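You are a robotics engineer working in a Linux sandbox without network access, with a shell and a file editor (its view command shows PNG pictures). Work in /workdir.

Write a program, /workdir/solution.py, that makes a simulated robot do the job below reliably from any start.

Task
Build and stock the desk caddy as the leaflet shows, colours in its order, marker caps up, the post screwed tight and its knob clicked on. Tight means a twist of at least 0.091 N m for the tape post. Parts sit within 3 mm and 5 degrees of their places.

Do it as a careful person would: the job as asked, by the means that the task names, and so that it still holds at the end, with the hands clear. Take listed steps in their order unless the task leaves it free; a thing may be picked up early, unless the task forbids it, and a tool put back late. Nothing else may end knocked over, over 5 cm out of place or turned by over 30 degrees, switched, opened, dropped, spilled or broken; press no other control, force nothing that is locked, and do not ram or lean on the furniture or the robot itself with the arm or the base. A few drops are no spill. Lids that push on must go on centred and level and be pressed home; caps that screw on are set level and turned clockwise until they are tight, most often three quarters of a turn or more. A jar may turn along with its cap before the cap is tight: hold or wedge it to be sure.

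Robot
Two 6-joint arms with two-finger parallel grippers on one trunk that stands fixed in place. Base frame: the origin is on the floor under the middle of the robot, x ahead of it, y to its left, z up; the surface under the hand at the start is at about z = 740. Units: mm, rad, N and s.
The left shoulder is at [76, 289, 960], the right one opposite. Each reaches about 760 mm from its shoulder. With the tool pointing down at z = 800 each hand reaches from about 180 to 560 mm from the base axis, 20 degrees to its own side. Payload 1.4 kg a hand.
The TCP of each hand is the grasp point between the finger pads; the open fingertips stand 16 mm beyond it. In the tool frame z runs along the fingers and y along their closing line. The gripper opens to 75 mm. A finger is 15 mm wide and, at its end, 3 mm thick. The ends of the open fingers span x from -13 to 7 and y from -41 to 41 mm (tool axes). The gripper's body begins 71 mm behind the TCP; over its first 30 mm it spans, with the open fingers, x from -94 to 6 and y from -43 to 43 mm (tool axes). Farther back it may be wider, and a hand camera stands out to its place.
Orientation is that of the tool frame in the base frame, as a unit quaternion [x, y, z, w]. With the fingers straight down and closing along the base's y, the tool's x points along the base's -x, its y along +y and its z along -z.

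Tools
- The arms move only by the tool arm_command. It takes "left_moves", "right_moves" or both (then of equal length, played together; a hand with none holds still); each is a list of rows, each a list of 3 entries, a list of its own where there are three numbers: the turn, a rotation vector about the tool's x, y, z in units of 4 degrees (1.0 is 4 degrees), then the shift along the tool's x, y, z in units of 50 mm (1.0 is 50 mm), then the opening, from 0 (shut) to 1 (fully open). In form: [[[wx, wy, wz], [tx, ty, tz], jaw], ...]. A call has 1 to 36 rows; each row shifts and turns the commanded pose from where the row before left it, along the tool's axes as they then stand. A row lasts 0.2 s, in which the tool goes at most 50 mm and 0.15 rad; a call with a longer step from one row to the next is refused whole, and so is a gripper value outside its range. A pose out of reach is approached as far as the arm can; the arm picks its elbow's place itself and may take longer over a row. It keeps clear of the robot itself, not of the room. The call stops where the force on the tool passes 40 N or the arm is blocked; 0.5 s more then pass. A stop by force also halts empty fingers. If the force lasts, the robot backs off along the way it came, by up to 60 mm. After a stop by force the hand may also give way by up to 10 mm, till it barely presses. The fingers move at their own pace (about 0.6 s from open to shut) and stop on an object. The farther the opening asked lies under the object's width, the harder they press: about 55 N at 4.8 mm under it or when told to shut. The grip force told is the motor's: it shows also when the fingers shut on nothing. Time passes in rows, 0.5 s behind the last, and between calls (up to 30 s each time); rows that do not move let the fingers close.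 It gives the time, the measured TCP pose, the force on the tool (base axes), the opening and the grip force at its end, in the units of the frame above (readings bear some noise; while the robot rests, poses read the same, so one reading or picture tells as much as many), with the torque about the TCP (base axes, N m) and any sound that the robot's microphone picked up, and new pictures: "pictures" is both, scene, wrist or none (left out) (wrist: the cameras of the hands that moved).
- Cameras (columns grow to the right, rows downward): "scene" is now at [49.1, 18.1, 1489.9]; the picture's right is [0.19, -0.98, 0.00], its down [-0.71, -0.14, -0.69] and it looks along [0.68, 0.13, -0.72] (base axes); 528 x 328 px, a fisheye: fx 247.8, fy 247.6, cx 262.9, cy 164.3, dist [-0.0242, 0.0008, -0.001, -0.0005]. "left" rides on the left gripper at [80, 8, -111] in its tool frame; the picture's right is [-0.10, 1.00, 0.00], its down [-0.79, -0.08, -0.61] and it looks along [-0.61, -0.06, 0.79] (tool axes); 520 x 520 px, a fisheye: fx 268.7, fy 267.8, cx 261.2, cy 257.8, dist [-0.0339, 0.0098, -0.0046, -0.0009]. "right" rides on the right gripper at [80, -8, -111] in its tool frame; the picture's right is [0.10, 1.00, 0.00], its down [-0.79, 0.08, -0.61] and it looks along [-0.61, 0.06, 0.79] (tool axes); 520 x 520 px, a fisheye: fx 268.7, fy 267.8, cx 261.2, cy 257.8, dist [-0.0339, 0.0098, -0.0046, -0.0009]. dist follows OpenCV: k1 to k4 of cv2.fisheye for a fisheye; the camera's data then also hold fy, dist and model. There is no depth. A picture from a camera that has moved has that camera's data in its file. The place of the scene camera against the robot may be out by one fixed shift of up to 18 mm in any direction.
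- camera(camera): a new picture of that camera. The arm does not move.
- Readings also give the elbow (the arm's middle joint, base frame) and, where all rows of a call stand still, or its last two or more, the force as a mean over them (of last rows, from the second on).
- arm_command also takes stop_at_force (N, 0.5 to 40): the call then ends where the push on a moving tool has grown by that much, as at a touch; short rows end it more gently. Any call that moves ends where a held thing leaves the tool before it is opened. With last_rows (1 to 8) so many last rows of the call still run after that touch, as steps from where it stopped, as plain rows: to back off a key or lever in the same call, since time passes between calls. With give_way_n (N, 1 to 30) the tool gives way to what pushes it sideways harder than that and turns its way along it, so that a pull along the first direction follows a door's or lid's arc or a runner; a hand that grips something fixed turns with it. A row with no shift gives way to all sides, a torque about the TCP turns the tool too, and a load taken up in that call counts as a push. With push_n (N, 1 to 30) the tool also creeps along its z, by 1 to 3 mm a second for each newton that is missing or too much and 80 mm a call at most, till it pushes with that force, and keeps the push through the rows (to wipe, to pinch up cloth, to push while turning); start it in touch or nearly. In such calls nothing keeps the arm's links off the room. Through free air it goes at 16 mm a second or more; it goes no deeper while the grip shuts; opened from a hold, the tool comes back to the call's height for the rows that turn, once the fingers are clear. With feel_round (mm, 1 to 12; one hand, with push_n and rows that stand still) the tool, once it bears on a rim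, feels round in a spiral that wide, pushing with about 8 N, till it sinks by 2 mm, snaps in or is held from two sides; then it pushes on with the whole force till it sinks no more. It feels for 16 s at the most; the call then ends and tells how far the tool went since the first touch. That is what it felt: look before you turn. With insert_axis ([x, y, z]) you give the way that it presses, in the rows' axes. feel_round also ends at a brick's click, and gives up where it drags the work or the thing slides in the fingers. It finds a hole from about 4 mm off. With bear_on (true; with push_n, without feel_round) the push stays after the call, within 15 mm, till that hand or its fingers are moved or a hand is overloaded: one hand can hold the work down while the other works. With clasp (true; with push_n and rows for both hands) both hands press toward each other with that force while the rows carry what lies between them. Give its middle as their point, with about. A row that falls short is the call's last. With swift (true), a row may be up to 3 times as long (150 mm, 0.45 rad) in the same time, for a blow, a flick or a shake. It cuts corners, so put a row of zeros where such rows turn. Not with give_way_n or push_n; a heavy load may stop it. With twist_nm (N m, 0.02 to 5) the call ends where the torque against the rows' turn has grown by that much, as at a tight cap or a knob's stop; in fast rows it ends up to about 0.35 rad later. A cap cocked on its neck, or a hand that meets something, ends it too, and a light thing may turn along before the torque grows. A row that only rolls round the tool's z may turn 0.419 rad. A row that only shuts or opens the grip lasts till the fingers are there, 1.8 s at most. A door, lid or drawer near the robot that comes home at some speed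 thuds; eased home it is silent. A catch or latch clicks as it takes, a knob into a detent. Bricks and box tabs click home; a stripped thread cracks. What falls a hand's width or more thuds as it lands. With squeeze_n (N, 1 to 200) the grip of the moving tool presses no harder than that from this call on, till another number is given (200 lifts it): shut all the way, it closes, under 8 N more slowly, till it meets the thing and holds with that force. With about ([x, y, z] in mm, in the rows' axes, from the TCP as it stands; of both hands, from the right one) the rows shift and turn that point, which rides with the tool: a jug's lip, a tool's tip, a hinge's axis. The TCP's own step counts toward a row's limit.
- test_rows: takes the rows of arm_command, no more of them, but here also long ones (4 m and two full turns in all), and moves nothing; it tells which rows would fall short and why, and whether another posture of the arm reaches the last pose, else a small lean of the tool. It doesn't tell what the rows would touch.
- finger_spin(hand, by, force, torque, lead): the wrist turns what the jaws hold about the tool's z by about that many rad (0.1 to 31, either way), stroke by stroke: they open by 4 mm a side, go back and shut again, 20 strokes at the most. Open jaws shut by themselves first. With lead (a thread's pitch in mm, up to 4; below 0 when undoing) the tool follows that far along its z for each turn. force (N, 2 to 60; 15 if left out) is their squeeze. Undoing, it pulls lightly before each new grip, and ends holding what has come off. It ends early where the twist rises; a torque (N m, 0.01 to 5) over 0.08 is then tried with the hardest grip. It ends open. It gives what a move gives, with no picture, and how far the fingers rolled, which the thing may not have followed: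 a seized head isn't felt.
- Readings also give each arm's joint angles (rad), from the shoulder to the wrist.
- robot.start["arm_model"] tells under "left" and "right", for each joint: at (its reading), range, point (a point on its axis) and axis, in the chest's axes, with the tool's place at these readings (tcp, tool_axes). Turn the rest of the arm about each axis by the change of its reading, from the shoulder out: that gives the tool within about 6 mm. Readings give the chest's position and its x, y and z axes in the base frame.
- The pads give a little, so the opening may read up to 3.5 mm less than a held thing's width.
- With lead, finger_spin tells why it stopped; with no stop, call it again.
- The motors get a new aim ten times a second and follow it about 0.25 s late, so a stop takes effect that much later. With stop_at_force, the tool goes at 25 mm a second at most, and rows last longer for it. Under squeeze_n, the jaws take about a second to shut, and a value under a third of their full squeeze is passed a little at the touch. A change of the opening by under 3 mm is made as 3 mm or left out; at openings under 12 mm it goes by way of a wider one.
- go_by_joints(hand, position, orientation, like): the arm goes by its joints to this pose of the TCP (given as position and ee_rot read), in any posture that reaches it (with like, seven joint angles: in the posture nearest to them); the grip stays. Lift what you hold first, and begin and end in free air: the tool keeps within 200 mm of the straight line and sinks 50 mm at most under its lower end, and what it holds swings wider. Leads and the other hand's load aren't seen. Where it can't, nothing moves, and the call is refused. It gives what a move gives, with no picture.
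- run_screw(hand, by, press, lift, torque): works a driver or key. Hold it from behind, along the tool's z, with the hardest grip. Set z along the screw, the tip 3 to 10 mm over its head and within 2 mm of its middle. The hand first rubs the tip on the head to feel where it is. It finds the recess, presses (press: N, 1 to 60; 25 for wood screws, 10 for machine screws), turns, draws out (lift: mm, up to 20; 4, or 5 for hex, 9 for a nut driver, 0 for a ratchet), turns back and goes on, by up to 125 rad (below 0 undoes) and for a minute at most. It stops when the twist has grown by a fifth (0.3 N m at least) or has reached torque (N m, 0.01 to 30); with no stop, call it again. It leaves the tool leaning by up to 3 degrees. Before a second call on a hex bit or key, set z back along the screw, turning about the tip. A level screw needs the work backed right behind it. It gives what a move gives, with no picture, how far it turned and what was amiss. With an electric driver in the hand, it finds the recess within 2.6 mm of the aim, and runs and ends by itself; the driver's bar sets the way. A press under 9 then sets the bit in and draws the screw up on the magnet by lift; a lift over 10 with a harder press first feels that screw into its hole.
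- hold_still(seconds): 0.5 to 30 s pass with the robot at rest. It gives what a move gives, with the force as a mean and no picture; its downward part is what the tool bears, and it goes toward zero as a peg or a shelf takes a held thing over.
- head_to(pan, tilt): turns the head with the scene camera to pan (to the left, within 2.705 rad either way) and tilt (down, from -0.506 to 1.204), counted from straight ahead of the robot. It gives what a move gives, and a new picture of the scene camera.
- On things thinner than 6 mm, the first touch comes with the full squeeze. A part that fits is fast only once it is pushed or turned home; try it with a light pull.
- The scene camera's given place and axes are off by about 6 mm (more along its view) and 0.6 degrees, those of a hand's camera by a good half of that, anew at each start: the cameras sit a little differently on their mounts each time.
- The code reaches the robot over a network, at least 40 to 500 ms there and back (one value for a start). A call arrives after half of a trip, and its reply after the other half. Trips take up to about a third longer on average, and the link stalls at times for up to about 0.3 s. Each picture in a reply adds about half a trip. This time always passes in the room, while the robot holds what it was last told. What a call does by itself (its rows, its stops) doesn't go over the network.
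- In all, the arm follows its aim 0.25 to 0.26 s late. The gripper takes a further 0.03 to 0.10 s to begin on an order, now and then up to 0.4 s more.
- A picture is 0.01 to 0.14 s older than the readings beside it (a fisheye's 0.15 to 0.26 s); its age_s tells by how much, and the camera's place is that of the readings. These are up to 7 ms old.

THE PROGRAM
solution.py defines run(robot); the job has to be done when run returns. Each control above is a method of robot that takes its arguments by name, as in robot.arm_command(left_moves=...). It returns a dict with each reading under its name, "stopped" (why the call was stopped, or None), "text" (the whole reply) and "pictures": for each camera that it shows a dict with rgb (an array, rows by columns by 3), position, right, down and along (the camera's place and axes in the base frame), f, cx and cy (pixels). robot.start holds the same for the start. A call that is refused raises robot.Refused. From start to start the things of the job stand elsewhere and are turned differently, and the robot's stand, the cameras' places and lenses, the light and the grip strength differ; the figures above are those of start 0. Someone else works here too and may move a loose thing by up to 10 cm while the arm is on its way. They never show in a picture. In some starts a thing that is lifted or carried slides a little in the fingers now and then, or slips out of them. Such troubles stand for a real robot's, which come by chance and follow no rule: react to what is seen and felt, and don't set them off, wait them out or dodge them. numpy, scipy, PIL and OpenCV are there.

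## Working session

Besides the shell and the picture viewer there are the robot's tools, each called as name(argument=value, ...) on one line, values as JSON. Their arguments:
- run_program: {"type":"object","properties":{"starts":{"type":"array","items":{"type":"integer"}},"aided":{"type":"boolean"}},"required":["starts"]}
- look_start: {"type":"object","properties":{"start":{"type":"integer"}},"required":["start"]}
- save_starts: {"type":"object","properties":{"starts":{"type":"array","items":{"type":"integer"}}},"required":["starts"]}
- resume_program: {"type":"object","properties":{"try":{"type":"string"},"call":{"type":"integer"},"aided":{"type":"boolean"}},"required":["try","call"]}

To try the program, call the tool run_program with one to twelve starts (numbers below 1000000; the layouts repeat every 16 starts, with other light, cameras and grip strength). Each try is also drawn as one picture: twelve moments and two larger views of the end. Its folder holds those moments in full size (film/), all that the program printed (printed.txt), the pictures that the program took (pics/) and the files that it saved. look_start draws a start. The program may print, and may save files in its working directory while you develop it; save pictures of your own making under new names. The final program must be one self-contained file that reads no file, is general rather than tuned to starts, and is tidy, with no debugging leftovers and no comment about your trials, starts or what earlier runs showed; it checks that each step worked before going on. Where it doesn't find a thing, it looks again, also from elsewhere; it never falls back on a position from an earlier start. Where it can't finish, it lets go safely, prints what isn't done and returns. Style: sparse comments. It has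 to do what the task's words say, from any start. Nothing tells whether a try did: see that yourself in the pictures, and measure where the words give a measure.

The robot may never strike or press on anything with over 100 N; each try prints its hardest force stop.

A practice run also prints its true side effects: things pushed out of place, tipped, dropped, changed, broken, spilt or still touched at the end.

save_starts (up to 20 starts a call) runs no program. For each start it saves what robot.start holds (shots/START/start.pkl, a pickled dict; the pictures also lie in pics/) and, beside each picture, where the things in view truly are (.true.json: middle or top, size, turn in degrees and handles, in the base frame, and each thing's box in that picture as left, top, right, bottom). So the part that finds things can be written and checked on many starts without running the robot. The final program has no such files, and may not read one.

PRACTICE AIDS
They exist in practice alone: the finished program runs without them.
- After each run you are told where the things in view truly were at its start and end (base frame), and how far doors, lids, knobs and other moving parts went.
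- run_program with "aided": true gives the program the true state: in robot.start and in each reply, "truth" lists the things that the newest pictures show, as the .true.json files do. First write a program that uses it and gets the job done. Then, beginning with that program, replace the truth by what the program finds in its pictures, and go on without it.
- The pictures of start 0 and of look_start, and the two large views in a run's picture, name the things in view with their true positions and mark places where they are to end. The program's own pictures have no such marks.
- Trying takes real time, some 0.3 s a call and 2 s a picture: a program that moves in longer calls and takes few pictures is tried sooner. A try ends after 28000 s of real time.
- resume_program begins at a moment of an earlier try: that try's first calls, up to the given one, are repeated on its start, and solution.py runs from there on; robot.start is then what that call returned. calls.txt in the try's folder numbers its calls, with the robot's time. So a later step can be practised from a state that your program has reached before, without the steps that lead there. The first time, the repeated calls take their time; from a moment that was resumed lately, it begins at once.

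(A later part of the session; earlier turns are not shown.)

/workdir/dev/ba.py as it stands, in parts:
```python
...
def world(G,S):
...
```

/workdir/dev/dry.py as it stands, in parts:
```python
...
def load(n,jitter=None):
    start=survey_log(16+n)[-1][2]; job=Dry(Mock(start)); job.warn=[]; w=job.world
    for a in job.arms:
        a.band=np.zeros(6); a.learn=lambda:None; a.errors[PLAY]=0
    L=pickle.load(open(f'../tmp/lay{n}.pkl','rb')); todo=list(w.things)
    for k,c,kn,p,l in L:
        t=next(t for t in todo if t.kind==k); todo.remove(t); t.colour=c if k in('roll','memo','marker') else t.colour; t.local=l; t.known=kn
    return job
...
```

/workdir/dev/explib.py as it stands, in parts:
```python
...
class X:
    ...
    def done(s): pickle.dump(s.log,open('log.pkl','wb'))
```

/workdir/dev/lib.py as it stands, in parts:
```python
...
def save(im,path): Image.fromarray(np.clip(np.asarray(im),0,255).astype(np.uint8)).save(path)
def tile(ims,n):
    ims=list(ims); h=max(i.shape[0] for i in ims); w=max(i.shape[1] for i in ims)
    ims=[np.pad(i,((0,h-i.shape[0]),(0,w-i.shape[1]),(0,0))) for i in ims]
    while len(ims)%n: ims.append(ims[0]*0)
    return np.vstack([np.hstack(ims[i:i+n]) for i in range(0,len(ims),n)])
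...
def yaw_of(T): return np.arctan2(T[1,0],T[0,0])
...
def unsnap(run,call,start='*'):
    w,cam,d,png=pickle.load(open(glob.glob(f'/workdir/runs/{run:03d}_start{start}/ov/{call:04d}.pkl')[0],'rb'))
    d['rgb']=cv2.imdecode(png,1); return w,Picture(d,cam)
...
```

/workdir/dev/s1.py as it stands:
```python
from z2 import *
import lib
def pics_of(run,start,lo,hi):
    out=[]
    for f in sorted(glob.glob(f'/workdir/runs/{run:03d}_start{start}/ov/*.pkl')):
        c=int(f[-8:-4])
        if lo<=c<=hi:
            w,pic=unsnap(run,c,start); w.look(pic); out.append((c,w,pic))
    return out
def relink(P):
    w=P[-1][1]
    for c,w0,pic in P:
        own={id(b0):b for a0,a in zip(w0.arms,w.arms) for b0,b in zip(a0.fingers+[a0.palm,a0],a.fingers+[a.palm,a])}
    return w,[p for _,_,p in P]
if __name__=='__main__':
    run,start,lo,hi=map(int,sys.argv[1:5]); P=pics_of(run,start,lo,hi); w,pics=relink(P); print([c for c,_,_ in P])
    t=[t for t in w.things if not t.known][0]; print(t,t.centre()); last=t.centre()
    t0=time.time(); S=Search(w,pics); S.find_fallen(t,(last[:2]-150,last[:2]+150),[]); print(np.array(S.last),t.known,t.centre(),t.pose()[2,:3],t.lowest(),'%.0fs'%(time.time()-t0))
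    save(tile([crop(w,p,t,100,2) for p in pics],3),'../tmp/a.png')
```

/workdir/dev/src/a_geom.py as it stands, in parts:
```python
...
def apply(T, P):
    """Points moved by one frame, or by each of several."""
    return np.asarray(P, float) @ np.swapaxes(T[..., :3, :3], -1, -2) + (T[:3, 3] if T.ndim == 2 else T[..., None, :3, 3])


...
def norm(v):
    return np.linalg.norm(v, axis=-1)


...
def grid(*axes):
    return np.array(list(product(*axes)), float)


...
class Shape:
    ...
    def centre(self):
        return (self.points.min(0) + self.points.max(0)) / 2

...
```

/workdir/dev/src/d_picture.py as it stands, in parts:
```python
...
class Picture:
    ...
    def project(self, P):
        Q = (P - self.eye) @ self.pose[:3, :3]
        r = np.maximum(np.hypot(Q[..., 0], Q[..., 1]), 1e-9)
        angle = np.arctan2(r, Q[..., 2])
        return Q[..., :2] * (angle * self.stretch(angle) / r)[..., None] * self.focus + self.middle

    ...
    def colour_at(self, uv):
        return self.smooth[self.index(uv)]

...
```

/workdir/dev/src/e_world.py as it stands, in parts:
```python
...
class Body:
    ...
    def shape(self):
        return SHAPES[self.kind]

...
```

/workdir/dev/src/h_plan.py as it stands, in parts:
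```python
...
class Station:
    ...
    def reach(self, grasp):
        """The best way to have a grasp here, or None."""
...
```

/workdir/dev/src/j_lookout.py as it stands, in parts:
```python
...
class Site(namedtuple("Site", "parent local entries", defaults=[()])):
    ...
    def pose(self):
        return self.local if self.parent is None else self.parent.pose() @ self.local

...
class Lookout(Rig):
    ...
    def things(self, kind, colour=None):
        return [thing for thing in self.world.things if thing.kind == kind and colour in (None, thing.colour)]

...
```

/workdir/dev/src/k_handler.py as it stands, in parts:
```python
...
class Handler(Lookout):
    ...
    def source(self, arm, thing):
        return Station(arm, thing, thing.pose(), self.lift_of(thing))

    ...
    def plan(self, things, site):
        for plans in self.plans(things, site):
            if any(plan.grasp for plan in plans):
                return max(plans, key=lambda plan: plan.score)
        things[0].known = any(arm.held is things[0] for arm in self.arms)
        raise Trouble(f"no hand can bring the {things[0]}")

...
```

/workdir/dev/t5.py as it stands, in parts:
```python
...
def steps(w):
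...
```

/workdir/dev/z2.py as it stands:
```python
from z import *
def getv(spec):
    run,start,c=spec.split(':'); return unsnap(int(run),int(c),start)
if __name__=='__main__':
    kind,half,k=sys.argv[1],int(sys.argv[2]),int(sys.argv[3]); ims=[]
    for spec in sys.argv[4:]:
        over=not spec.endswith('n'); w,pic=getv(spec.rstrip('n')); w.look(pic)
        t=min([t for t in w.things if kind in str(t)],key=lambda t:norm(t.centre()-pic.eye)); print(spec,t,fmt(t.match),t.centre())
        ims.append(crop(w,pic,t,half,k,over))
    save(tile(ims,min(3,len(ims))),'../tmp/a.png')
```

```bash
cd /workdir/runs; sed -n '13,45p' 037_start40/log.txt | cut -c1-170; echo ...; awk '/checkpoint 11/{f=1} f' 037_start40/log.txt | cut -c1-260 | head -30; echo; sed -n '32,60p' 037_start39/log.txt | cut -c1-170
```

```text
[34] plan long wall right 1.75 lean 10.00 (4.2 0.0 50.7) None 
[37]   sight long wall <e0.77 c0.62 s0.73 n286>
[39]   sight long wall <e0.74 c0.60 s0.72 n281>
[40]    settle (-1.3 -1.8 -1.6)
[41]    settle (-0.3 0.4 -0.3)
[41]   at grasp (-0.4 0.2 0.4 -0.0 -0.1 -0.1)
[42]   width 4.20 grip 53.30
[44]   held <e0.92 c0.43 s0.54 n206> width 4.20 (0.5 0.1 0.9 0.2 0.7 0.0)
[47]   sight base <e0.87 c0.53 s0.63 n392>
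[47]   approach <e0.91 c0.59 s0.50 n205> (-0.2 0.2 14.1 0.0 -0.0 0.1) grip (0.5 0.2 1.9 0.1 0.9 -0.0)
[49]   sight base <e0.94 c0.48 s0.58 n358>
[49]   approach <e0.90 c0.53 s0.54 n207> (-0.1 -0.9 -2.8 -0.1 -0.2 0.1) grip (0.5 0.2 1.9 0.1 0.9 -0.0)
[50]   ready (-1.4 1.0 1.4 0.2 0.2 0.1)
[51]   entry 6.00 (-2.4 2.5 1.6) (-2.3 -1.6 1.4)
[52]   level (-3.1 2.2 4.5 1.0 0.3 0.2) force (4.9 6.3 3.7)
[53]   seen (-3.4 2.6 3.4 1.1 -0.0 0.1) force (5.1 5.3 3.8)
[53] TROUBLE the long wall does not sit right
[58]   sight base <e0.96 c0.50 s0.62 n383>
[58]   approach <e0.91 c0.63 s0.54 n199> (2.4 -1.8 13.1 -0.8 0.3 -0.2) grip (0.5 0.2 1.7 0.1 0.8 -0.0)
[60]   sight base <e0.91 c0.48 s0.59 n364>
[60]   approach <e0.91 c0.60 s0.53 n205> (2.4 -0.1 -0.0 -0.5 -0.2 -0.2) grip (0.5 0.2 1.7 0.0 0.9 -0.1)
[61]   ready (1.3 0.0 -1.7 -0.0 -0.2 -0.1)
[62]   entry 6.00 (1.4 0.1 -4.4) (-4.0 -3.5 0.8)
[63]   level (-0.1 -0.2 -2.8 0.2 -0.3 -0.0) force (7.5 7.6 1.5)
[64]   seen (3.3 -0.5 -4.1 0.1 -0.9 0.2) force (6.4 7.5 2.5)
[64] TROUBLE the long wall does not sit right
[69]   sight base <e0.92 c0.49 s0.62 n384>
[69]   approach <e0.90 c0.57 s0.54 n189> (-1.3 -0.1 13.2 -0.3 0.5 -0.1) grip (0.5 0.2 1.4 0.0 0.7 -0.1)
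[71]   sight base <e0.93 c0.48 s0.57 n355>
[71]   approach <e0.91 c0.52 s0.54 n207> (2.0 -0.7 -2.3 -0.3 -0.4 -0.1) grip (0.5 0.2 1.3 0.0 0.7 -0.1)
[72]   ready (1.3 -1.9 -2.9 -0.5 -0.3 -0.0)
[73]   entry 6.00 (0.3 -0.4 -5.1) (-0.9 -1.0 0.4)
[74]   level (0.3 -0.1 -3.0 0.3 -0.5 0.0) force (7.3 7.5 0.9)
...
[704] === checkpoint 11
[705] plan white roll right 1.33 lean 40.00 (-4.5 0.0 18.9) None 
[708] ODD {'stops so far': 1, 'stopped in row 8 (right hand)': 'the arm was blocked (hand on something outside); the commanded pose is now the measured one'}
[708] STOPPED stopped in row 8 (right hand): the arm was blocked (hand on something outside); the commanded pose is now the measured one
[708] TROUBLE the right hand was stopped on its way
[709] plan white roll right 1.33 lean 40.00 (-4.5 0.0 18.9) None 
[710] ODD {'stops so far': 1}
[711] ODD {'stops so far': 1}
[712] ODD {'stops so far': '2, the hardest at 44 N', 'stopped in row 14 (right hand)': 'the force on the tool passed its limit at 44 N (the readings are from after the stop); the commanded pose is now the measured one'}
[712] STOPPED stopped in row 14 (right hand): the force on the tool passed its limit at 44 N (the readings are from after the stop); the commanded pose is now the measured one
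[712] TROUBLE the right hand was stopped on its way
[713] plan white roll right 1.33 lean 40.00 (-4.5 0.0 18.9) None 
[714] ODD {'stops so far': '2, the hardest at 44 N'}
[715] ODD {'stops so far': '2, the hardest at 44 N'}
[716] ODD {'stops so far': '3, the hardest at 44 N', 'stopped in row 11 (right hand)': 'the arm was blocked (hand on something outside); the commanded pose is now the measured one'}
[716] STOPPED stopped in row 11 (right hand): the arm was blocked (hand on something outside); the commanded pose is now the measured one
[716] TROUBLE the right hand was stopped on its way
[717] plan white roll right 1.33 lean 40.00 (-4.5 0.0 18.9) None 
[718] ODD {'stops so far': '3, the hardest at 44 N'}
[719] ODD {'stops so far': '3, the hardest at 44 N'}
[720] ODD {'stops so far': '4, the hardest at 44 N', 'stopped in row 15 (right hand)': 'the arm was blocked (hand on something outside); the commanded pose is now the measured one'}
[720] STOPPED stopped in row 15 (right hand): the arm was blocked (hand on something outside); the commanded pose is now the measured one
[720] TROUBLE the right hand was stopped on its way
[721] plan white roll right 1.33 lean 40.00 (-4.5 0.0 18.9) None 
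[722] ODD {'stops so far': '4, the hardest at 44 N'}
[723] ODD {'stops so far': '4, the hardest at 44 N'}
[724] ODD {'stops so far': '5, the hardest at 44 N', 'stopped in row 16 (right hand)': 'the arm was blocked (hand on something outside); the commanded pose is now the measured one'}
[724] STOPPED stopped in row 16 (right hand): the arm was blocked (hand on something outside); the commanded pose is now the measured one
[724] TROUBLE the right hand was stopped on its way
[725] plan white roll right 1.33 lean 40.00 (-4.5 0.0 18.9) None 

[58] === checkpoint 1
[59] plan long wall right 0.66 lean 0.00 (-6.0 0.0 50.8) None 
[62]   sight long wall <e0.75 c0.51 s0.75 n309>
[64]   sight long wall <e0.72 c0.62 s0.68 n286>
[65]    settle (-1.0 -0.7 -1.9)
[66]    settle (0.1 -0.3 0.3)
[66]   at grasp (0.2 -0.1 -0.3 0.1 0.1 -0.0)
[67]   width 4.20 grip 51.00
[69]   held <e0.67 c0.50 s0.55 n225> width 4.20 (0.1 0.1 3.6 -0.1 0.4 -0.1)
[72]   sight base <e0.90 c0.40 s0.24 n149>
[72]   approach <e0.67 c0.50 s0.53 n223> (1.7 -2.2 8.4 -0.9 -0.4 0.2) grip (-0.3 0.4 6.3 0.2 0.2 -0.2)
[74]   sight base <e0.80 c0.27 s0.24 n148>
[74]   approach <e0.68 c0.50 s0.53 n226> (2.3 -2.6 -4.9 -0.5 -0.2 -0.4) grip (-0.3 0.5 7.0 0.3 0.3 -0.2)
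[75]   ready (1.9 -2.8 -3.2 -0.6 -0.2 -0.2)
[76]   entry 6.00 (0.6 1.6 -3.6) (-9.0 -4.1 0.4)
[77]   level (-0.4 0.5 -2.8 0.1 -0.0 0.1) force (-7.1 -4.4 -0.7)
[78]   seen (-1.0 0.2 -4.0 -0.1 0.5 0.3) force (-6.6 -3.6 0.1)
[78] TROUBLE the long wall does not sit right
[83]   sight base <e0.97 c0.48 s0.23 n140>
[83]   approach <e0.69 c0.50 s0.54 n230> (-1.4 -2.0 10.5 -0.7 -0.9 0.2) grip (-0.5 0.7 9.1 0.6 0.3 -0.2)
[85]   sight base <e0.93 c0.37 s0.22 n139>
[85]   approach <e0.61 c0.50 s0.55 n231> (-0.1 -1.2 -1.5 -0.6 -0.4 0.0) grip (-0.5 0.7 9.2 0.7 0.3 -0.2)
[86]   ready (-0.3 -2.7 -3.7 -0.7 -0.0 -0.1)
[87]   entry 6.00 (-1.0 0.8 -3.2) (-7.4 -3.6 -1.3)
[88]   level (-0.6 1.8 0.8 0.3 0.2 0.0) force (-6.5 -5.2 1.7)
[89]   seen (-0.9 2.0 0.6 0.4 0.9 0.0) force (-6.5 -4.5 0.7)
[93]   sight long wall <e0.37 c0.95 s0.51 n217 NO>
[93] TROUBLE the base is not where it was
[110] find again base (0.2 0.1 0.1 0.1) (0.1 1.0 0.0 545.3 -1.0 0.1 0.0 -85.3 0.0 0.0 1.0 740.0)
```

```bash
cd /workdir/dev; export OMP_NUM_THREADS=1; sed -n '46,110p' ../runs/037_start40/log.txt | grep -E "level|seen|TROUBLE|released|checkp|ready|entry" | cut -c1-150; cat > _t.py <<'EOT'
from lib import *
n,tag,job=pickle.load(open('/workdir/runs/037_start40/ck_0704.pkl','rb'))
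for t in job.world.things:
    if t.parent is None: print(t,t.centre(),round(yaw_of(t.pose())/DEG))
t=job.things('roll','white')[0]; p=job.plan([t],job.steps[11].site); r=job.source(p.arm,t).reach(p.grasp); print(r.tool, p.arm.pose(), r)
EOT
python _t.py; grep -n "^70[5-9]\|^71[0-2]" ../runs/037_start40/calls.txt | cut -c1-300
```

```text
[75]   seen (1.5 0.0 -4.0 0.2 -1.4 0.3) force (6.5 7.0 0.7)
[75] TROUBLE the long wall does not sit right
[83]   ready (-1.3 -0.6 -0.7 0.0 0.2 -0.1)
[84]   entry 11.30 (1.2 0.1 5.5) (1.0 -0.3 4.7)
[89]   released (-0.0 0.2 0.9 -0.1 1.6 0.1)
[104]   ready (1.3 -0.7 -1.1 -0.1 -0.1 -0.2)
[105]   entry 6.00 (-1.9 2.4 1.6) (-5.1 -5.5 1.1)
[106]   level (-3.1 2.0 4.3 1.0 0.3 0.1) force (-1.3 1.6 0.2)
[107]   seen (-3.3 2.0 4.7 0.9 0.3 0.1) force (-1.1 0.1 0.9)
[107] TROUBLE the long wall does not sit right
[115]   ready (1.6 -2.6 -4.5 -0.4 -0.5 0.2)
[116]   entry 6.00 (-0.9 -0.5 -2.8) (-5.6 -4.4 0.2)
[117]   level (-0.3 -0.5 -2.9 0.3 -0.3 0.1) force (0.3 2.0 -1.1)
[118]   seen (0.0 -0.6 -4.5 0.3 -1.0 0.3) force (1.2 2.3 -0.6)
[118] TROUBLE the long wall does not sit right
[126]   ready (0.3 0.3 -1.4 -0.2 0.0 -0.1)
[127]   entry 6.00 (-1.2 2.8 0.7) (-2.9 -2.8 1.6)
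[128]   level (-3.5 0.8 -0.7 -0.0 0.7 0.1) force (6.1 7.2 0.6)
[129]   seen (-4.3 0.1 -0.5 -0.2 1.3 0.2) force (6.0 5.7 1.7)
[129] TROUBLE the long wall does not sit right
[137]   ready (0.1 -0.9 -2.5 -0.1 -0.1 0.0)
[138]   entry 6.00 (-0.7 0.0 -2.4) (-6.5 -4.6 -0.2)
[139]   level (-0.4 -0.2 -2.5 0.2 -0.6 0.1) force (6.7 7.9 0.3)
[140]   seen (-0.1 -0.4 -3.1 0.1 -0.6 0.2) force (7.3 6.9 -0.1)
[144]   released (-0.2 0.5 1.7 -0.5 0.9 0.1)
[144] === checkpoint 1
[159] TROUBLE (injected drop) long wall (402.0 24.5 816.0)
leaflet [612.14  30.73 872.74] 0
base [421.02 -14.34 752.32] -95
knob [ 238.14 -372.42  748.89] -2
yellow memo [462.2  173.27 778.58] 75
pink memo [325.59 253.26 778.76] 129
white roll [ 676.95 -237.65  747.37] 0
long rack [236.03  39.45 748.32] 93
cross rack [452.88 302.48 747.77] 1
marker rack [ 430.93 -246.58  757.61] 119
[[  -0.74   -0.25    0.62  672.59]
 [  -0.19    0.97    0.16 -238.79]
 [  -0.64    0.     -0.77  758.74]
 [   0.      0.      0.      1.  ]] [[   0.18   -0.98   -0.    411.35]
 [  -0.98   -0.18    0.01 -119.88]
 [  -0.01    0.     -1.    840.28]
 [   0.      0.      0.      1.  ]] Reach(score=np.float64(1.0), tool=array([[  -0.74,   -0.25,    0.62,  672.59],
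       [  -0.19,    0.97,    0.16, -238.79],
       [  -0.64,    0.  ,   -0.77,  758.74],
       [   0.  ,    0.  ,    0.  ,    1.  ]]), symmetry=array([[ 0.97, -0.26,  0.  ,  0.  ],
       [ 0.26,  0.97,  0.  ,  0.  ],
       [ 0.  ,  0.  ,  1.  ,  0.  ],
       [ 0.  ,  0.  ,  0.  ,  1.  ]]))
705:705 1379.7 s camera
706:706 1380.9 s go_by_joints
707:707 1390.2 s arm_command
708:708 1392.3 s arm_command
709:709 1392.5 s camera
710:710 1393.7 s go_by_joints
711:711 1402.8 s arm_command
712:712 1406.1 s arm_command
```

View /workdir/runs/037_start40/film/11_1507s.png

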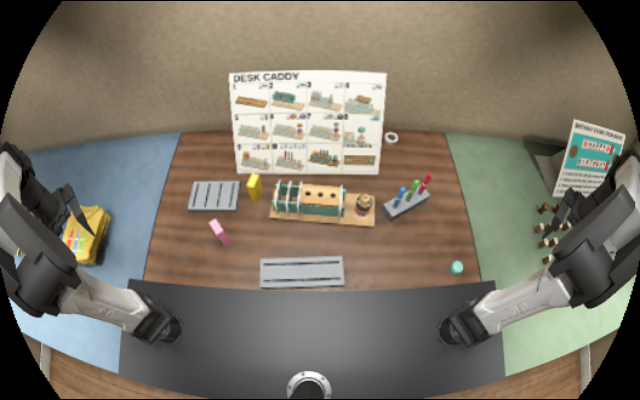

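```bash
cd /workdir/dev; cat src/h_plan.py
```

```text
# ---------------------------------------------------------------- clearance, paths and grasps

PAD, BACK_OFF = np.array([0.0, 0, 7]), 45.0
SPINS = np.array([flat(0, 0, 0, a) for a in np.arange(24) * np.pi / 12])
SYMMETRIES = {"long wall": SPINS[:1], "cross wall": SPINS[::12], "plate": SPINS[::12], "memo": SPINS[::12], "base": SPINS[:1],
              "post": SPINS, "knob": SPINS, "roll": SPINS, "marker": SPINS}
Grasp = namedtuple("Grasp", "tool width opening cost slack skew", defaults=[0.0, np.zeros(3)])
Reach = namedtuple("Reach", "score tool symmetry")
Meeting = namedtuple("Meeting", "score given taken symmetry pose")


class Trouble(Exception):
    """A step has not worked; it may be tried again."""


def pinches(closing, up, width, spare, points, leans, flips=(1,), lean_cost=0.5):
    """Grasps across an axis at some points (x, y, z and a cost), leaning about that axis by so many degrees."""
    grasps = []
    for (*point, cost), lean, flip in product(points, leans, flips):
        z, y = rot(closing, lean * DEG) @ -up, flip * closing
        R = np.array([np.cross(y, z), y, z]).T
        grasps.append(Grasp(frame(point - R @ PAD, R), width, min(FULL_OPENING, width + spare), cost + lean_cost * min(abs(lean) / 45, 1.5) ** 1.5))
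    return grasps


def awkward(grasps, variants):
    """Grasps for tight spots: shallower, with another opening, less room, or askew by some degrees about the thing's axes."""
    return [g._replace(tool=g.tool @ frame(-back * Z), opening=opening, slack=slack, skew=sign * np.multiply(skew, DEG),
                       cost=g.cost + 0.5 + norm(skew) / 40 + back / 15 + slack / 3)
            for g, (back, opening, skew), slack in product(grasps, variants, (0.0, 3.0)) for sign in (1, -1)[:1 + any(skew)]]


def by_the_edges(height, places):
    """Grasps for a wall that lies flat, with the very tips of the fingers."""
    return [grasp._replace(slack=slack, cost=grasp.cost + slack / 3) for side, slack in product((1, -1), (2.0, 5.0)) for grasp in pinches(
        Z, side * Y, height, 16, [(x, 7.6 * side, height / 2, 0) for x in places], range(-45, 46, 15), (1, -1), 1.0)]


def before_shutting(grasp):
    """The tool's pose against the thing at first; a thing that is taken askew turns as the jaws shut."""
    return turned(grasp.tool, grasp.skew, apply(grasp.tool, PAD)) if grasp.skew.any() else grasp.tool


LEANS, ALL_ROUND, SQUARE = [*range(-50, 51, 10), -45, 45], [*range(-180, 180, 10), -135, -45, 45, 135], (0, 0, 0)
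GRASPS = {
    "long wall": pinches(Y, Z, 5, 20, [(x, 0, WALL_TOP - 13, abs(x) / 60) for x in (-38, -6, 3, 15, 30, 50)], LEANS, (1, -1)),
    "cross wall": pinches(Y, Z, 5, 18, [(0, 0, 55, 0), (-13, 0, 54, 0.3), (13, 0, 54, 0.3)], LEANS),
    "plate": pinches(Y, Z, 55.4, 20, [(x, 0, 16, abs(x) / 50) for x in (-30, -15, 0, 15, 30)], LEANS),
    "memo": pinches(Y, Z, 41.6, 24, [(0, 0, 68, 0)], LEANS) + pinches(X, Z, 20.7, 24, [(0, 0, 68, 0.3), (0, 0, 76, 0.6)], LEANS),
    "post": pinches(Y, Z, 2 * POST_RADIUS, 24, [(0, 0, z, 0) for z in (24, 38, 52)], ALL_ROUND, lean_cost=0.2),
    "knob": pinches(Y, Z, 2 * KNOB_RADIUS, 24, [(0, 0, 11.5, 0), (0, 0, 13.5, 0.2)], LEANS),
    "roll": pinches(Y, Z, 42, 24, [(0, 0, 11.5, 0), (0, 0, 13.5, 0.2)], LEANS),
    "marker": pinches(Y, Z, 2 * MARKER_RADIUS, 20, [(0, 0, 108, 0), (0, 0, 92, 0.3), (0, 0, 78, 0.6)], LEANS),
}
AWKWARD = {
    "long wall": by_the_edges(WALL_TOP, (-38, -8, 15, 40)),
    "cross wall": by_the_edges(65.8, (-12, 0, 12)),
    "plate": awkward(GRASPS["plate"], [(0, 75, (roll, 0, yaw)) for yaw in (0, 12, 24) for roll in (0, 7, -7)[:2 + bool(yaw)]])
    + awkward(pinches(Y, Z, 55.4, 0, [(x, 0, z, 0) for x, z in ((-30, 5), (0, 5), (30, 5), (-35, 11), (35, 11))], ALL_ROUND), [(0, 75, SQUARE)]),
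    "memo": [grasp for axis, width in ((Y, 41.6), (X, 20.7)) for grasp in awkward(
        pinches(axis, Z, width, 0, [(0, 0, z, 0) for z in (20, 45, 68)], ALL_ROUND), [(back, width + 20, SQUARE) for back in (0, 4)])],
    "post": awkward(GRASPS["post"], [(5, 41, SQUARE), (0, 52, 15 * X), (5, 48, 15 * X), (4, 60, 30 * X)]),
    "knob": awkward(pinches(Y, Z, 2 * KNOB_RADIUS, 0, [(0, 0, z, 0) for z in (7, 12)], ALL_ROUND), [(back, 55, SQUARE) for back in (0, 4)]),
    "roll": awkward(pinches(Y, Z, 42, 0, [(0, 0, z, 0) for z in (8, 12.5)], ALL_ROUND), [(back, 60, SQUARE) for back in (0, 4)]),
    "marker": awkward(pinches(Y, Z, 2 * MARKER_RADIUS, 0, [(0, 0, z, 0) for z in (45, 70, 98)], ALL_ROUND), [(back, 30, SQUARE) for back in (4, 6.5)]),
}
SCREWING = pinches(Y, Z, 2 * POST_RADIUS, 24, [(0, 0, 52, 0)], range(-40, 41, 10), lean_cost=1.5)


def ease(arm, tools):
    """How comfortably an arm reaches poses: 1 at best, negative if it doesn't; and the readings there."""
    q, spare = arm.joints_to(tools)
    room = np.minimum(q - JOINT_LOW, JOINT_HIGH - q) - (0.04, 0.04, 0.04, 0.04, 0.25, 0.05)
    return np.minimum(np.minimum((spare - 7) / 30, room.min(-1) / 0.25), 1), q


def trunk_gap(side, P):
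    """How far points are from the robot's trunk and from the arm's own shoulder."""
    beyond = np.stack([P[..., 0], np.abs(P[..., 1]), P[..., 2]], -1) - (165, 430, 860)
    return np.minimum(norm(np.maximum(beyond, 0)) + np.minimum(beyond.max(-1), 0), norm(P[..., :2] - shoulder(side)[:2]) - 68)


def hand_solids(width):
    """The hand's convex bodies, each with its pose in the tool's axes and the room that it needs."""
    fingers = [(solid, frame(sign * width / 2 * Y), room) for kind, sign in (("left finger", -1), ("right finger", 1))
               for solid, room in zip(SHAPES[kind].solids, (1.0, 1.5, 3.0))]
    return fingers + [(solid, np.eye(4), 5.0) for solid in SHAPES["palm"].solids]


def carried(thing, local):
    return [(solid, local, 0.0) for solid in thing.shape.solids]


class Obstacles:
    """What one arm may hit, as points."""

    def __init__(self, arm, without=(), more=(), other_arm=True):
        self.arm, world = arm, arm.world
        holders = (None,) + (tuple(a for a in world.arms if a is not arm) if other_arm else ())
        clouds = [apply(t.pose(), t.shape.skin) for t in world.things if t.root().parent in holders and t not in without]
        clouds += [apply(pose, solid.coat) for other in holders[1:] for _, solid, pose in other.solids()]
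        self.points = np.concatenate([[-1e3 * X], *clouds, *more])
        self.tree = cKDTree(self.points)

    def gaps(self, qs, solids, enough=25.0):
        """How far the arm stays from everything at each set of readings, beyond the room that it needs."""
        arm = self.arm
        tools, balls, (readings, joints, _) = arm.true_pose(qs), arm.balls(qs), linkage(arm.side, qs)
        gaps = np.minimum(self.tree.query(balls)[0], balls[..., 2] - TABLE).min(1) - BALL_RADIUS - 5
        gaps = np.minimum(np.minimum(gaps, enough), trunk_gap(arm.side, joints[:, 4]) - 65 - arm.berth)
        for solid, local, room in solids:
            near = trunk_gap(arm.side, apply(readings @ local, solid.centre[None])[:, 0]) - solid.radius - arm.berth < gaps
            gaps[near] = np.minimum(gaps[near], trunk_gap(arm.side, apply(readings[near] @ local, solid.coat)).min(1) - arm.berth)
            poses = tools @ local
            gaps = np.minimum(gaps, apply(poses, solid.points)[..., 2].min(1) - TABLE - room)
            centres = apply(poses, solid.centre[None])[:, 0]
            for i in np.flatnonzero(self.tree.query(centres)[0] - solid.radius - room < gaps):
                near = self.points[self.tree.query_ball_point(centres[i], solid.radius + room + max(gaps[i], 0))]
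                gaps[i] = min(gaps[i], solid.distance(apply(inverse(poses[i]), near)).min(initial=np.inf) - room)
        return gaps


def joint_line(arm, a, b, stride=35.0):
    """Readings from a (left out) to b, each a row's way from the last."""
    tools = linkage(arm.side, np.linspace(a, b, 9))[0]
    steps = np.array([twist(inverse(A) @ B) for A, B in zip(tools, tools[1:])])
    count = int(8 * max(norm(steps[:, :3]).max() / stride, norm(steps[:, 3:]).max() / (stride / 290))) + 1
    return np.linspace(a, b, count + 1)[1:]


def plan_path(arm, goal, solids):
    """Readings that lead from the present ones to a goal in a wide berth, or None."""
    obstacles, rng, start = Obstacles(arm), arm.world.rng, arm.angles()
    ends = np.array([start, goal])
    at_ends, end_points = np.minimum(obstacles.gaps(ends, solids), 12), arm.true_pose(ends)[:, :3, 3]

    def raised(q, height):
        tool = arm.true_pose(q)
        inward = unit((shoulder(arm.side) - tool[:3, 3]) * (1, 1, 0))
        eases, qs = ease(arm, np.array([shifted(tool, h * (Z + t * inward)) for h in (height, height / 2) for t in (0, 0.3, 0.8, -0.4)]))
        return qs[eases > 0][0] if height and eases.max() > 0 else q

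    def escape(q):
        """Small steps up and out of a tight spot."""
        way = [q]
        for _ in range(14):
            tries = np.clip(way[-1] + 0.07 * unit(rng.normal(size=(40, 6))), JOINT_LOW + 0.05, JOINT_HIGH - 0.05)
            tries = tries[joints_for(arm.side, linkage(arm.side, tries)[0])[1] > 6]
            if len(tries):
                way.append(tries[np.argmax(obstacles.gaps(tries, solids, 30) + 0.3 * arm.true_pose(tries)[:, 2, 3])])
        return way[::2]

    def routes():
        heights = sorted(product((0, 50, 110, 180), repeat=2), key=sum)
        for a, b in heights:
            yield [start, raised(start, a), raised(goal, b), goal]
        out, back = escape(start), escape(goal)[::-1]
        for a, b in heights:
            yield [*out, raised(out[-1], a), raised(back[0], b), *back]
        for _ in range(60):
            a, b = raised(out[-1], rng.uniform(0, 150)), raised(back[0], rng.uniform(0, 150))
            yield [*out, a, np.clip((a + b) / 2 + rng.normal(size=6) * 0.45, JOINT_LOW + 0.1, JOINT_HIGH - 0.1), b, *back]

    hand = np.concatenate([apply(local, solid.points) for solid, local, _ in solids])
    end_lows, least, best = apply(arm.true_pose(ends), hand)[..., 2].min(1), np.inf, None
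    for count, stops in enumerate(routes()):
        legs = [(a, b) for a, b in zip(stops, stops[1:]) if a is not b]
        fine = [joint_line(arm, a, b, 18.0) for a, b in legs]
        tools, gaps = arm.true_pose(np.concatenate(fine)), obstacles.gaps(np.concatenate(fine), solids)
        away, aside = (norm((tools[:, None, :3, 3] - end_points)[..., :n]) for n in (3, 2))
        too_low = np.minimum((end_lows + 0.8 * aside - 15).min(1), TABLE + 85) - apply(tools, hand)[..., 2].min(1)
        shortfall = max((np.minimum((at_ends - 1.5 + 0.2 * away).min(1), 22) - gaps).max(), 0.2 * too_low.max())
        if shortfall < least and (gaps > np.minimum((np.minimum(at_ends, 0.6 * at_ends) - 1.5 + 0.06 * away).min(1), 10)).all():
            rooms = [part.min() for part in np.split(gaps, np.cumsum([len(line) for line in fine])[:-1])]
            least, best = shortfall, np.concatenate([joint_line(arm, *leg, np.clip(14 + 2 * room, 14, 35)) for leg, room in zip(legs, rooms)])
        if least <= (0 if count < 15 else 6 if count < 31 else 1e3):
            break
    return best


class Station:
    """How one arm can have its hand on a thing that is at a certain pose, coming from above."""

    def __init__(self, arm, thing, pose, lift, spare=None):
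        self.arm, self.thing, self.pose, self.lift, self.spare = arm, thing, pose, lift, spare
        self.symmetries = SYMMETRIES[thing.kind]
        self.rated = {}

    @cached_property
    def obstacles(self):
        return Obstacles(self.arm, [self.thing], [apply(self.pose, self.thing.shape.skin)], other_arm=False)

    def eases(self, grasps):
        """For each grasp and each way round the ease of reaching, the readings from low to high, and the tool's pose."""
        tools = [before_shutting(grasp) if self.spare is None else grasp.tool for grasp in grasps]
        tools = self.pose @ self.symmetries @ np.array(tools)[:, None]
        down = tools[..., 2, 2] < -0.45
        eases, qs = np.full(down.shape, -1.0), np.zeros(down.shape + (3, 6))
        found, qs[down] = ease(self.arm, np.stack([shifted(tools[down], t * self.lift * Z) for t in (0, 0.5, 1)], 1))
        eases[down] = found.min(1)
        return eases + [[grasp.slack / 20] for grasp in grasps], qs, tools

    def reach(self, grasp):
        """The best way to have a grasp here, or None."""
        if id(grasp) not in self.rated:
            (eases, qs, tools), best = (a[0] for a in self.eases([grasp])), None
            solids = hand_solids(grasp.opening if self.spare is None else min(FULL_OPENING, grasp.width + self.spare))
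            for i in np.argsort(-eases):
                if eases[i] <= 0 or (best and best.score >= eases[i] - 0.05):
                    break
                if all(self.obstacles.gaps(q[None], solids, 1.0)[0] > -grasp.slack for q in qs[i]):
                    score = eases[i] - 0.08 * (6 - self.roominess(qs[i, :1], solids))
                    if not best or score > best.score:
                        best = Reach(score, tools[i], self.symmetries[i])
            self.rated[id(grasp)] = (grasp, best)
        return self.rated[id(grasp)][1]

    def priced(self, grasps):
        """The grasps that can be had here, each the cheaper the better it suits."""
        usable = [grasp for grasp, eases in zip(grasps, self.eases(grasps)[0]) if eases.max() > 0 and self.reach(grasp)]
        return [grasp._replace(cost=grasp.cost - self.reach(grasp).score) for grasp in usable]

    def roominess(self, qs, solids):
        return self.obstacles.gaps(qs, solids[1:3] + solids[4:], 6.0)[0]


def best_grasp(stations, grasps, beat=-np.inf):
    """The grasp that suits one arm best at all of its stations, with its score, if that beats a given one."""
    best = (-np.inf, None)
    if not grasps:
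        return best
    eases = np.array([station.eases(grasps)[0].max(1) for station in stations])
    hopes = np.where(eases.min(0) > 0, eases.sum(0) - [grasp.cost for grasp in grasps], -np.inf)
    for i in np.argsort(-hopes):
        if hopes[i] <= max(best[0], beat):
            break
        if all(station.reach(grasps[i]) for station in stations):
            score = sum(station.reach(grasps[i]).score for station in stations) - grasps[i].cost
            best = max(best, (score, grasps[i]), key=lambda b: b[0])
    return best


def hands_apart(given, taken, tool):
    """The gap between two hands on one thing, the second with a pose in the first one's axes."""
    first = [apply(local, solid.coat) for width in (given.width, given.opening) for solid, local, _ in hand_solids(width)]
    P = apply(inverse(tool), np.concatenate(first))
    return min(solid.distance(P - local[:3, 3]).min() for width in (taken.width, taken.opening) for solid, local, _ in hand_solids(width))


def best_meeting(giver, thing, givens, taker, takens):
    """The best pair of grasps, and a pose of the thing in the air, for passing it from one hand to the other; or None."""
    rng, pairs, best = giver.world.rng, [], None
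    for given, taken in product(sorted(givens, key=lambda grasp: grasp.cost)[:40], takens):
        angles = np.arccos(np.clip((SYMMETRIES[thing.kind] @ taken.tool)[:, :3, 2] @ given.tool[:3, 2], -1, 1)) / DEG
        pairs += [(given.cost + taken.cost + abs(angle - 105) / 50 + rng.random() / 2, given, taken, symmetry)
                  for angle, symmetry in zip(angles, SYMMETRIES[thing.kind]) if 55 < angle < 170]
    stances = np.array([frame(rng.uniform((300, -70, 890), (520, 70, 1020)), rot(rng.uniform((-0.5, -1.2, -0.5), (0.5, 0.3, 0.5)), 1.0)) for _ in range(400)])
    obstacles = [Obstacles(arm, [thing], other_arm=False) for arm in (giver, taker)]
    for cost, given, taken, symmetry in sorted(pairs, key=lambda pair: pair[0])[:2500]:
        if best and best.score > 1.5 - cost:
            break
        tools = np.array([given.tool, symmetry @ taken.tool])
        up, left = -unit(tools[:, :3, 2].sum(0)), giver.side * unit(tools[1, :3, 2] - tools[0, :3, 2])
        poses = stances @ inverse(frame(tools[:, :3, 3].mean(0), np.array([np.cross(left, up), left, up]).T))
        eases, qs = zip(*(ease(arm, poses @ np.array([tool, tool @ frame(-BACK_OFF * Z)])[:, None]) for arm, tool in zip((giver, taker), tools)))
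        eases = np.min(eases, (0, 1))
        i = np.argmax(eases)
        if eases[i] > 0.15 and (gap := hands_apart(given, taken, inverse(tools[0]) @ tools[1])) > 3:
            solids = hand_solids(FULL_OPENING) + carried(thing, inverse(given.tool)), hand_solids(FULL_OPENING)
            score = eases[i] + min(gap, 10) / 10 - cost
            if (not best or score > best.score) and min(o.gaps(q[:, i], s).min() for o, q, s in zip(obstacles, qs, solids)) > 15:
                best = Meeting(score, given, taken, symmetry, poses[i])
    return best


def best_arc(arms, post):
    """The hand and the grasp with which a standing post is best turned, and the tool's poses about its foot, clockwise."""
    turns, options, foot = spin(2, -np.arange(0, 360, 5) * DEG), [], post.pose()[:3, 3]
    for arm in arms:
        obstacles = Obstacles(arm, [post], other_arm=False)
        for grasp in SCREWING:
            tools = np.array([frame(R=R) for R in turns]) @ grasp.tool
            eases, qs = ease(arm, shifted(tools, foot))
            eases[ease(arm, shifted(tools, foot + 35 * Z))[0] < 0] = 0
            for i in np.flatnonzero(eases > 0.15):
                eases[i] *= obstacles.gaps(qs[i:i + 1], hand_solids(grasp.opening), 5.0)[0] > 3
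            for first, count in product(range(len(turns)), (6, 9, 12, 15, 18, 21)):
                arc = (first + np.arange(count + 1)) % len(turns)
                if eases[arc].min() > 0.15:
                    options.append((np.log(count) + eases[arc].min() - grasp.cost, arm, grasp, tools[arc]))
    if not options:
        raise Trouble("no hand can turn the post")
    return max(options, key=lambda option: option[0])[1:]
```

```bash
cd /workdir/dev; export OMP_NUM_THREADS=1; cat > _t.py <<'EOT'
from s1 import *
ims=[]; done=set()
for d in sorted(glob.glob('/workdir/runs/03[3-7]_*'))[::-1]:
    run,start=int(d.split('/')[-1][:3]),int(d.split('start')[-1]); cks=sorted(glob.glob(d+'/ck_*'))
    if start%16 in done or not cks or int(cks[0][-8:-4])>70: continue
    done.add(start%16); c=int(sorted(glob.glob(d+'/ov/*.pkl'))[0][-8:-4]); w=pickle.load(open(cks[0],'rb'))[2].world
    w0,pic=unsnap(run,c,start); head=[m for m in w.members if getattr(m,'kind','')=='camera' and m.parent is None][0]; pic.aim(head.pose())
    L=[t for t in w.things if t.kind=='leaflet'][0]; rear=apply(L.pose(),L.shape.points)[:,0].max()
    far=max(apply(t.pose(),t.shape.points)[:,0].max() for t in w.things if t is not L)
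    xs=np.arange(600,950,2.); out=[]
    for y in L.pose()[1,3]+np.array([-380,-330,330,380]):
        col=np.log(np.mean([pic.colour_at(pic.project(grid(xs,[y+k],[740]))) for k in range(-20,21,5)],0)+10); g=norm(col[6:]-col[:-6]); out.append(int(xs[3+g.argmax()]))
    print(start%16,'leaflet %.0f yaw %.0f rear %.0f far %.0f'%(L.pose()[0,3],yaw_of(L.pose())/DEG,rear,far),out)
    G=grid(np.arange(950,450,-3.),np.arange(700,-700,-3.),[740]); uv=pic.project(G).astype(np.float32).reshape(167,-1,2); im=cv2.remap(pic.rgb,uv[...,0],uv[...,1],1); im[int((950-rear)/3),::4]=(255,0,0); cv2.putText(im,str(start%16),(5,20),0,0.7,(255,255,0),2); ims.append(im)
save(tile(ims,3),'../tmp/a.png')
EOT
python _t.py
```

```text
15 leaflet 515 yaw 1 rear 670 far 550 [718, 720, 718, 718]
14 leaflet 576 yaw 1 rear 731 far 561 [766, 766, 732, 766]
11 leaflet 641 yaw 2 rear 801 far 708 [720, 682, 660, 672]
8 leaflet 539 yaw 0 rear 692 far 700 [736, 736, 728, 728]
7 leaflet 631 yaw 1 rear 788 far 679 [646, 608, 696, 634]
6 leaflet 582 yaw 1 rear 736 far 685 [788, 608, 786, 786]
4 leaflet 592 yaw -0 rear 745 far 756 [790, 650, 666, 794]
13 leaflet 591 yaw 2 rear 750 far 564 [790, 614, 784, 786]
2 leaflet 523 yaw 0 rear 678 far 831 [700, 846, 700, 724]
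0 leaflet 541 yaw 1 rear 696 far 585 [746, 746, 736, 738]
12 leaflet 576 yaw -0 rear 728 far 624 [754, 756, 618, 640]
9 leaflet 587 yaw 1 rear 742 far 641 [606, 786, 666, 782]
5 leaflet 589 yaw 1 rear 747 far 635 [784, 624, 666, 662]
10 leaflet 535 yaw 1 rear 692 far 539 [738, 740, 732, 734]
3 leaflet 633 yaw 0 rear 786 far 609 [828, 830, 822, 826]
1 leaflet 634 yaw -0 rear 787 far 632 [644, 690, 824, 652]
```

View /workdir/tmp/a.png

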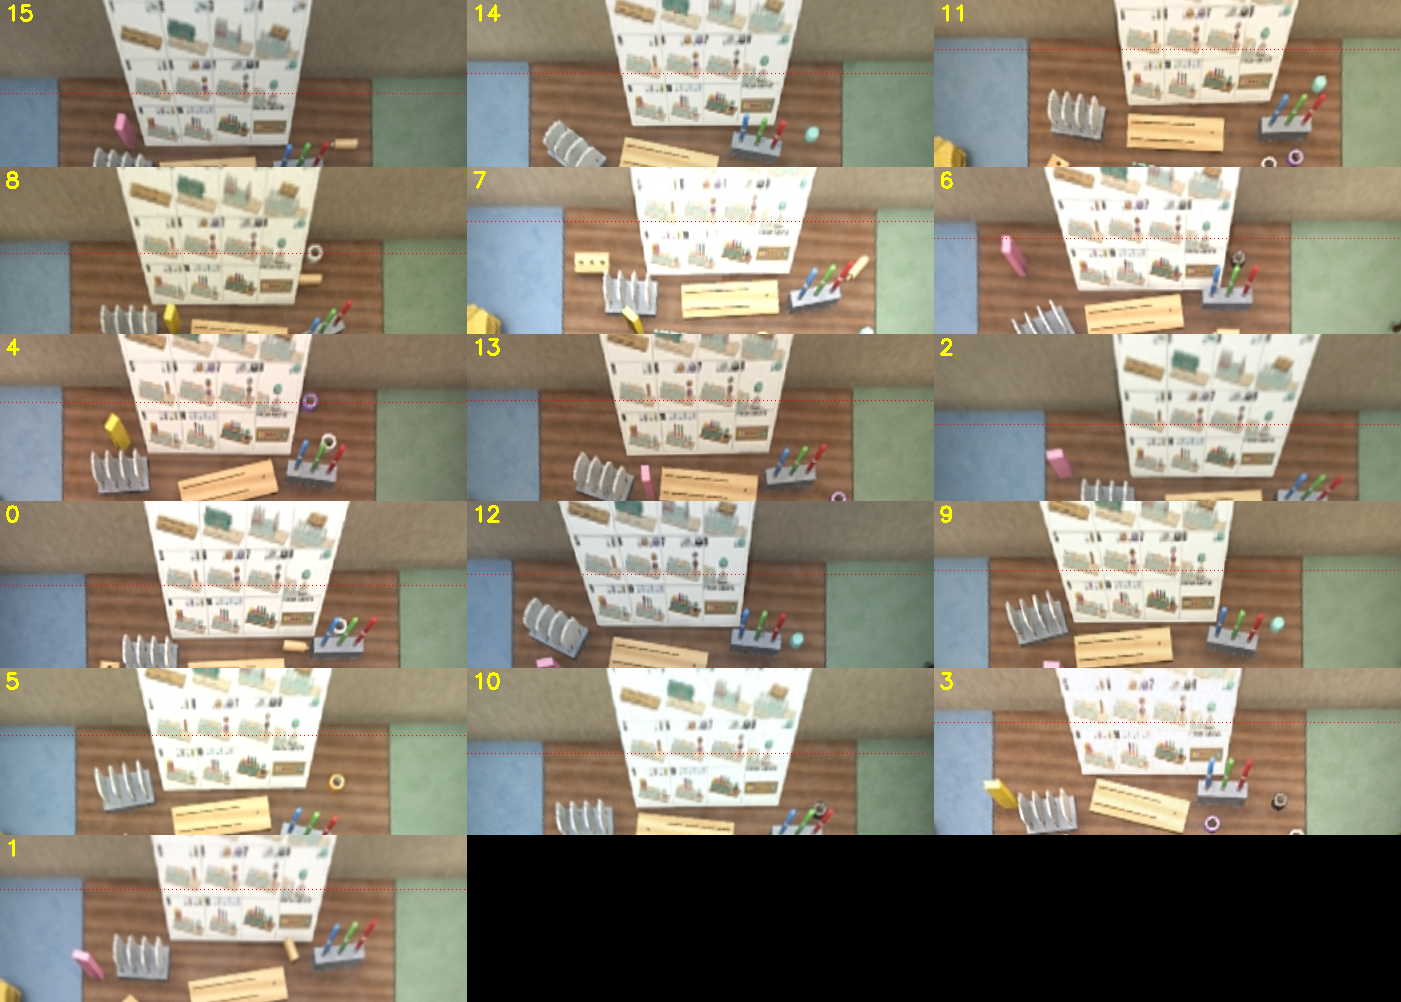

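```bash
cd /workdir/dev; python - <<'EOT'
import cv2,numpy as np
d='/workdir/runs/037_start40/ov/'
ims=[cv2.imread(d+'%04d.jpg'%c)[300:1040,150:900] for c in (60,64)]
cv2.imwrite('../tmp/a.png',np.hstack([cv2.resize(i,None,fx=1.25,fy=1.25,interpolation=cv2.INTER_CUBIC) for i in ims]))
EOT
```

```text
(no output)
```

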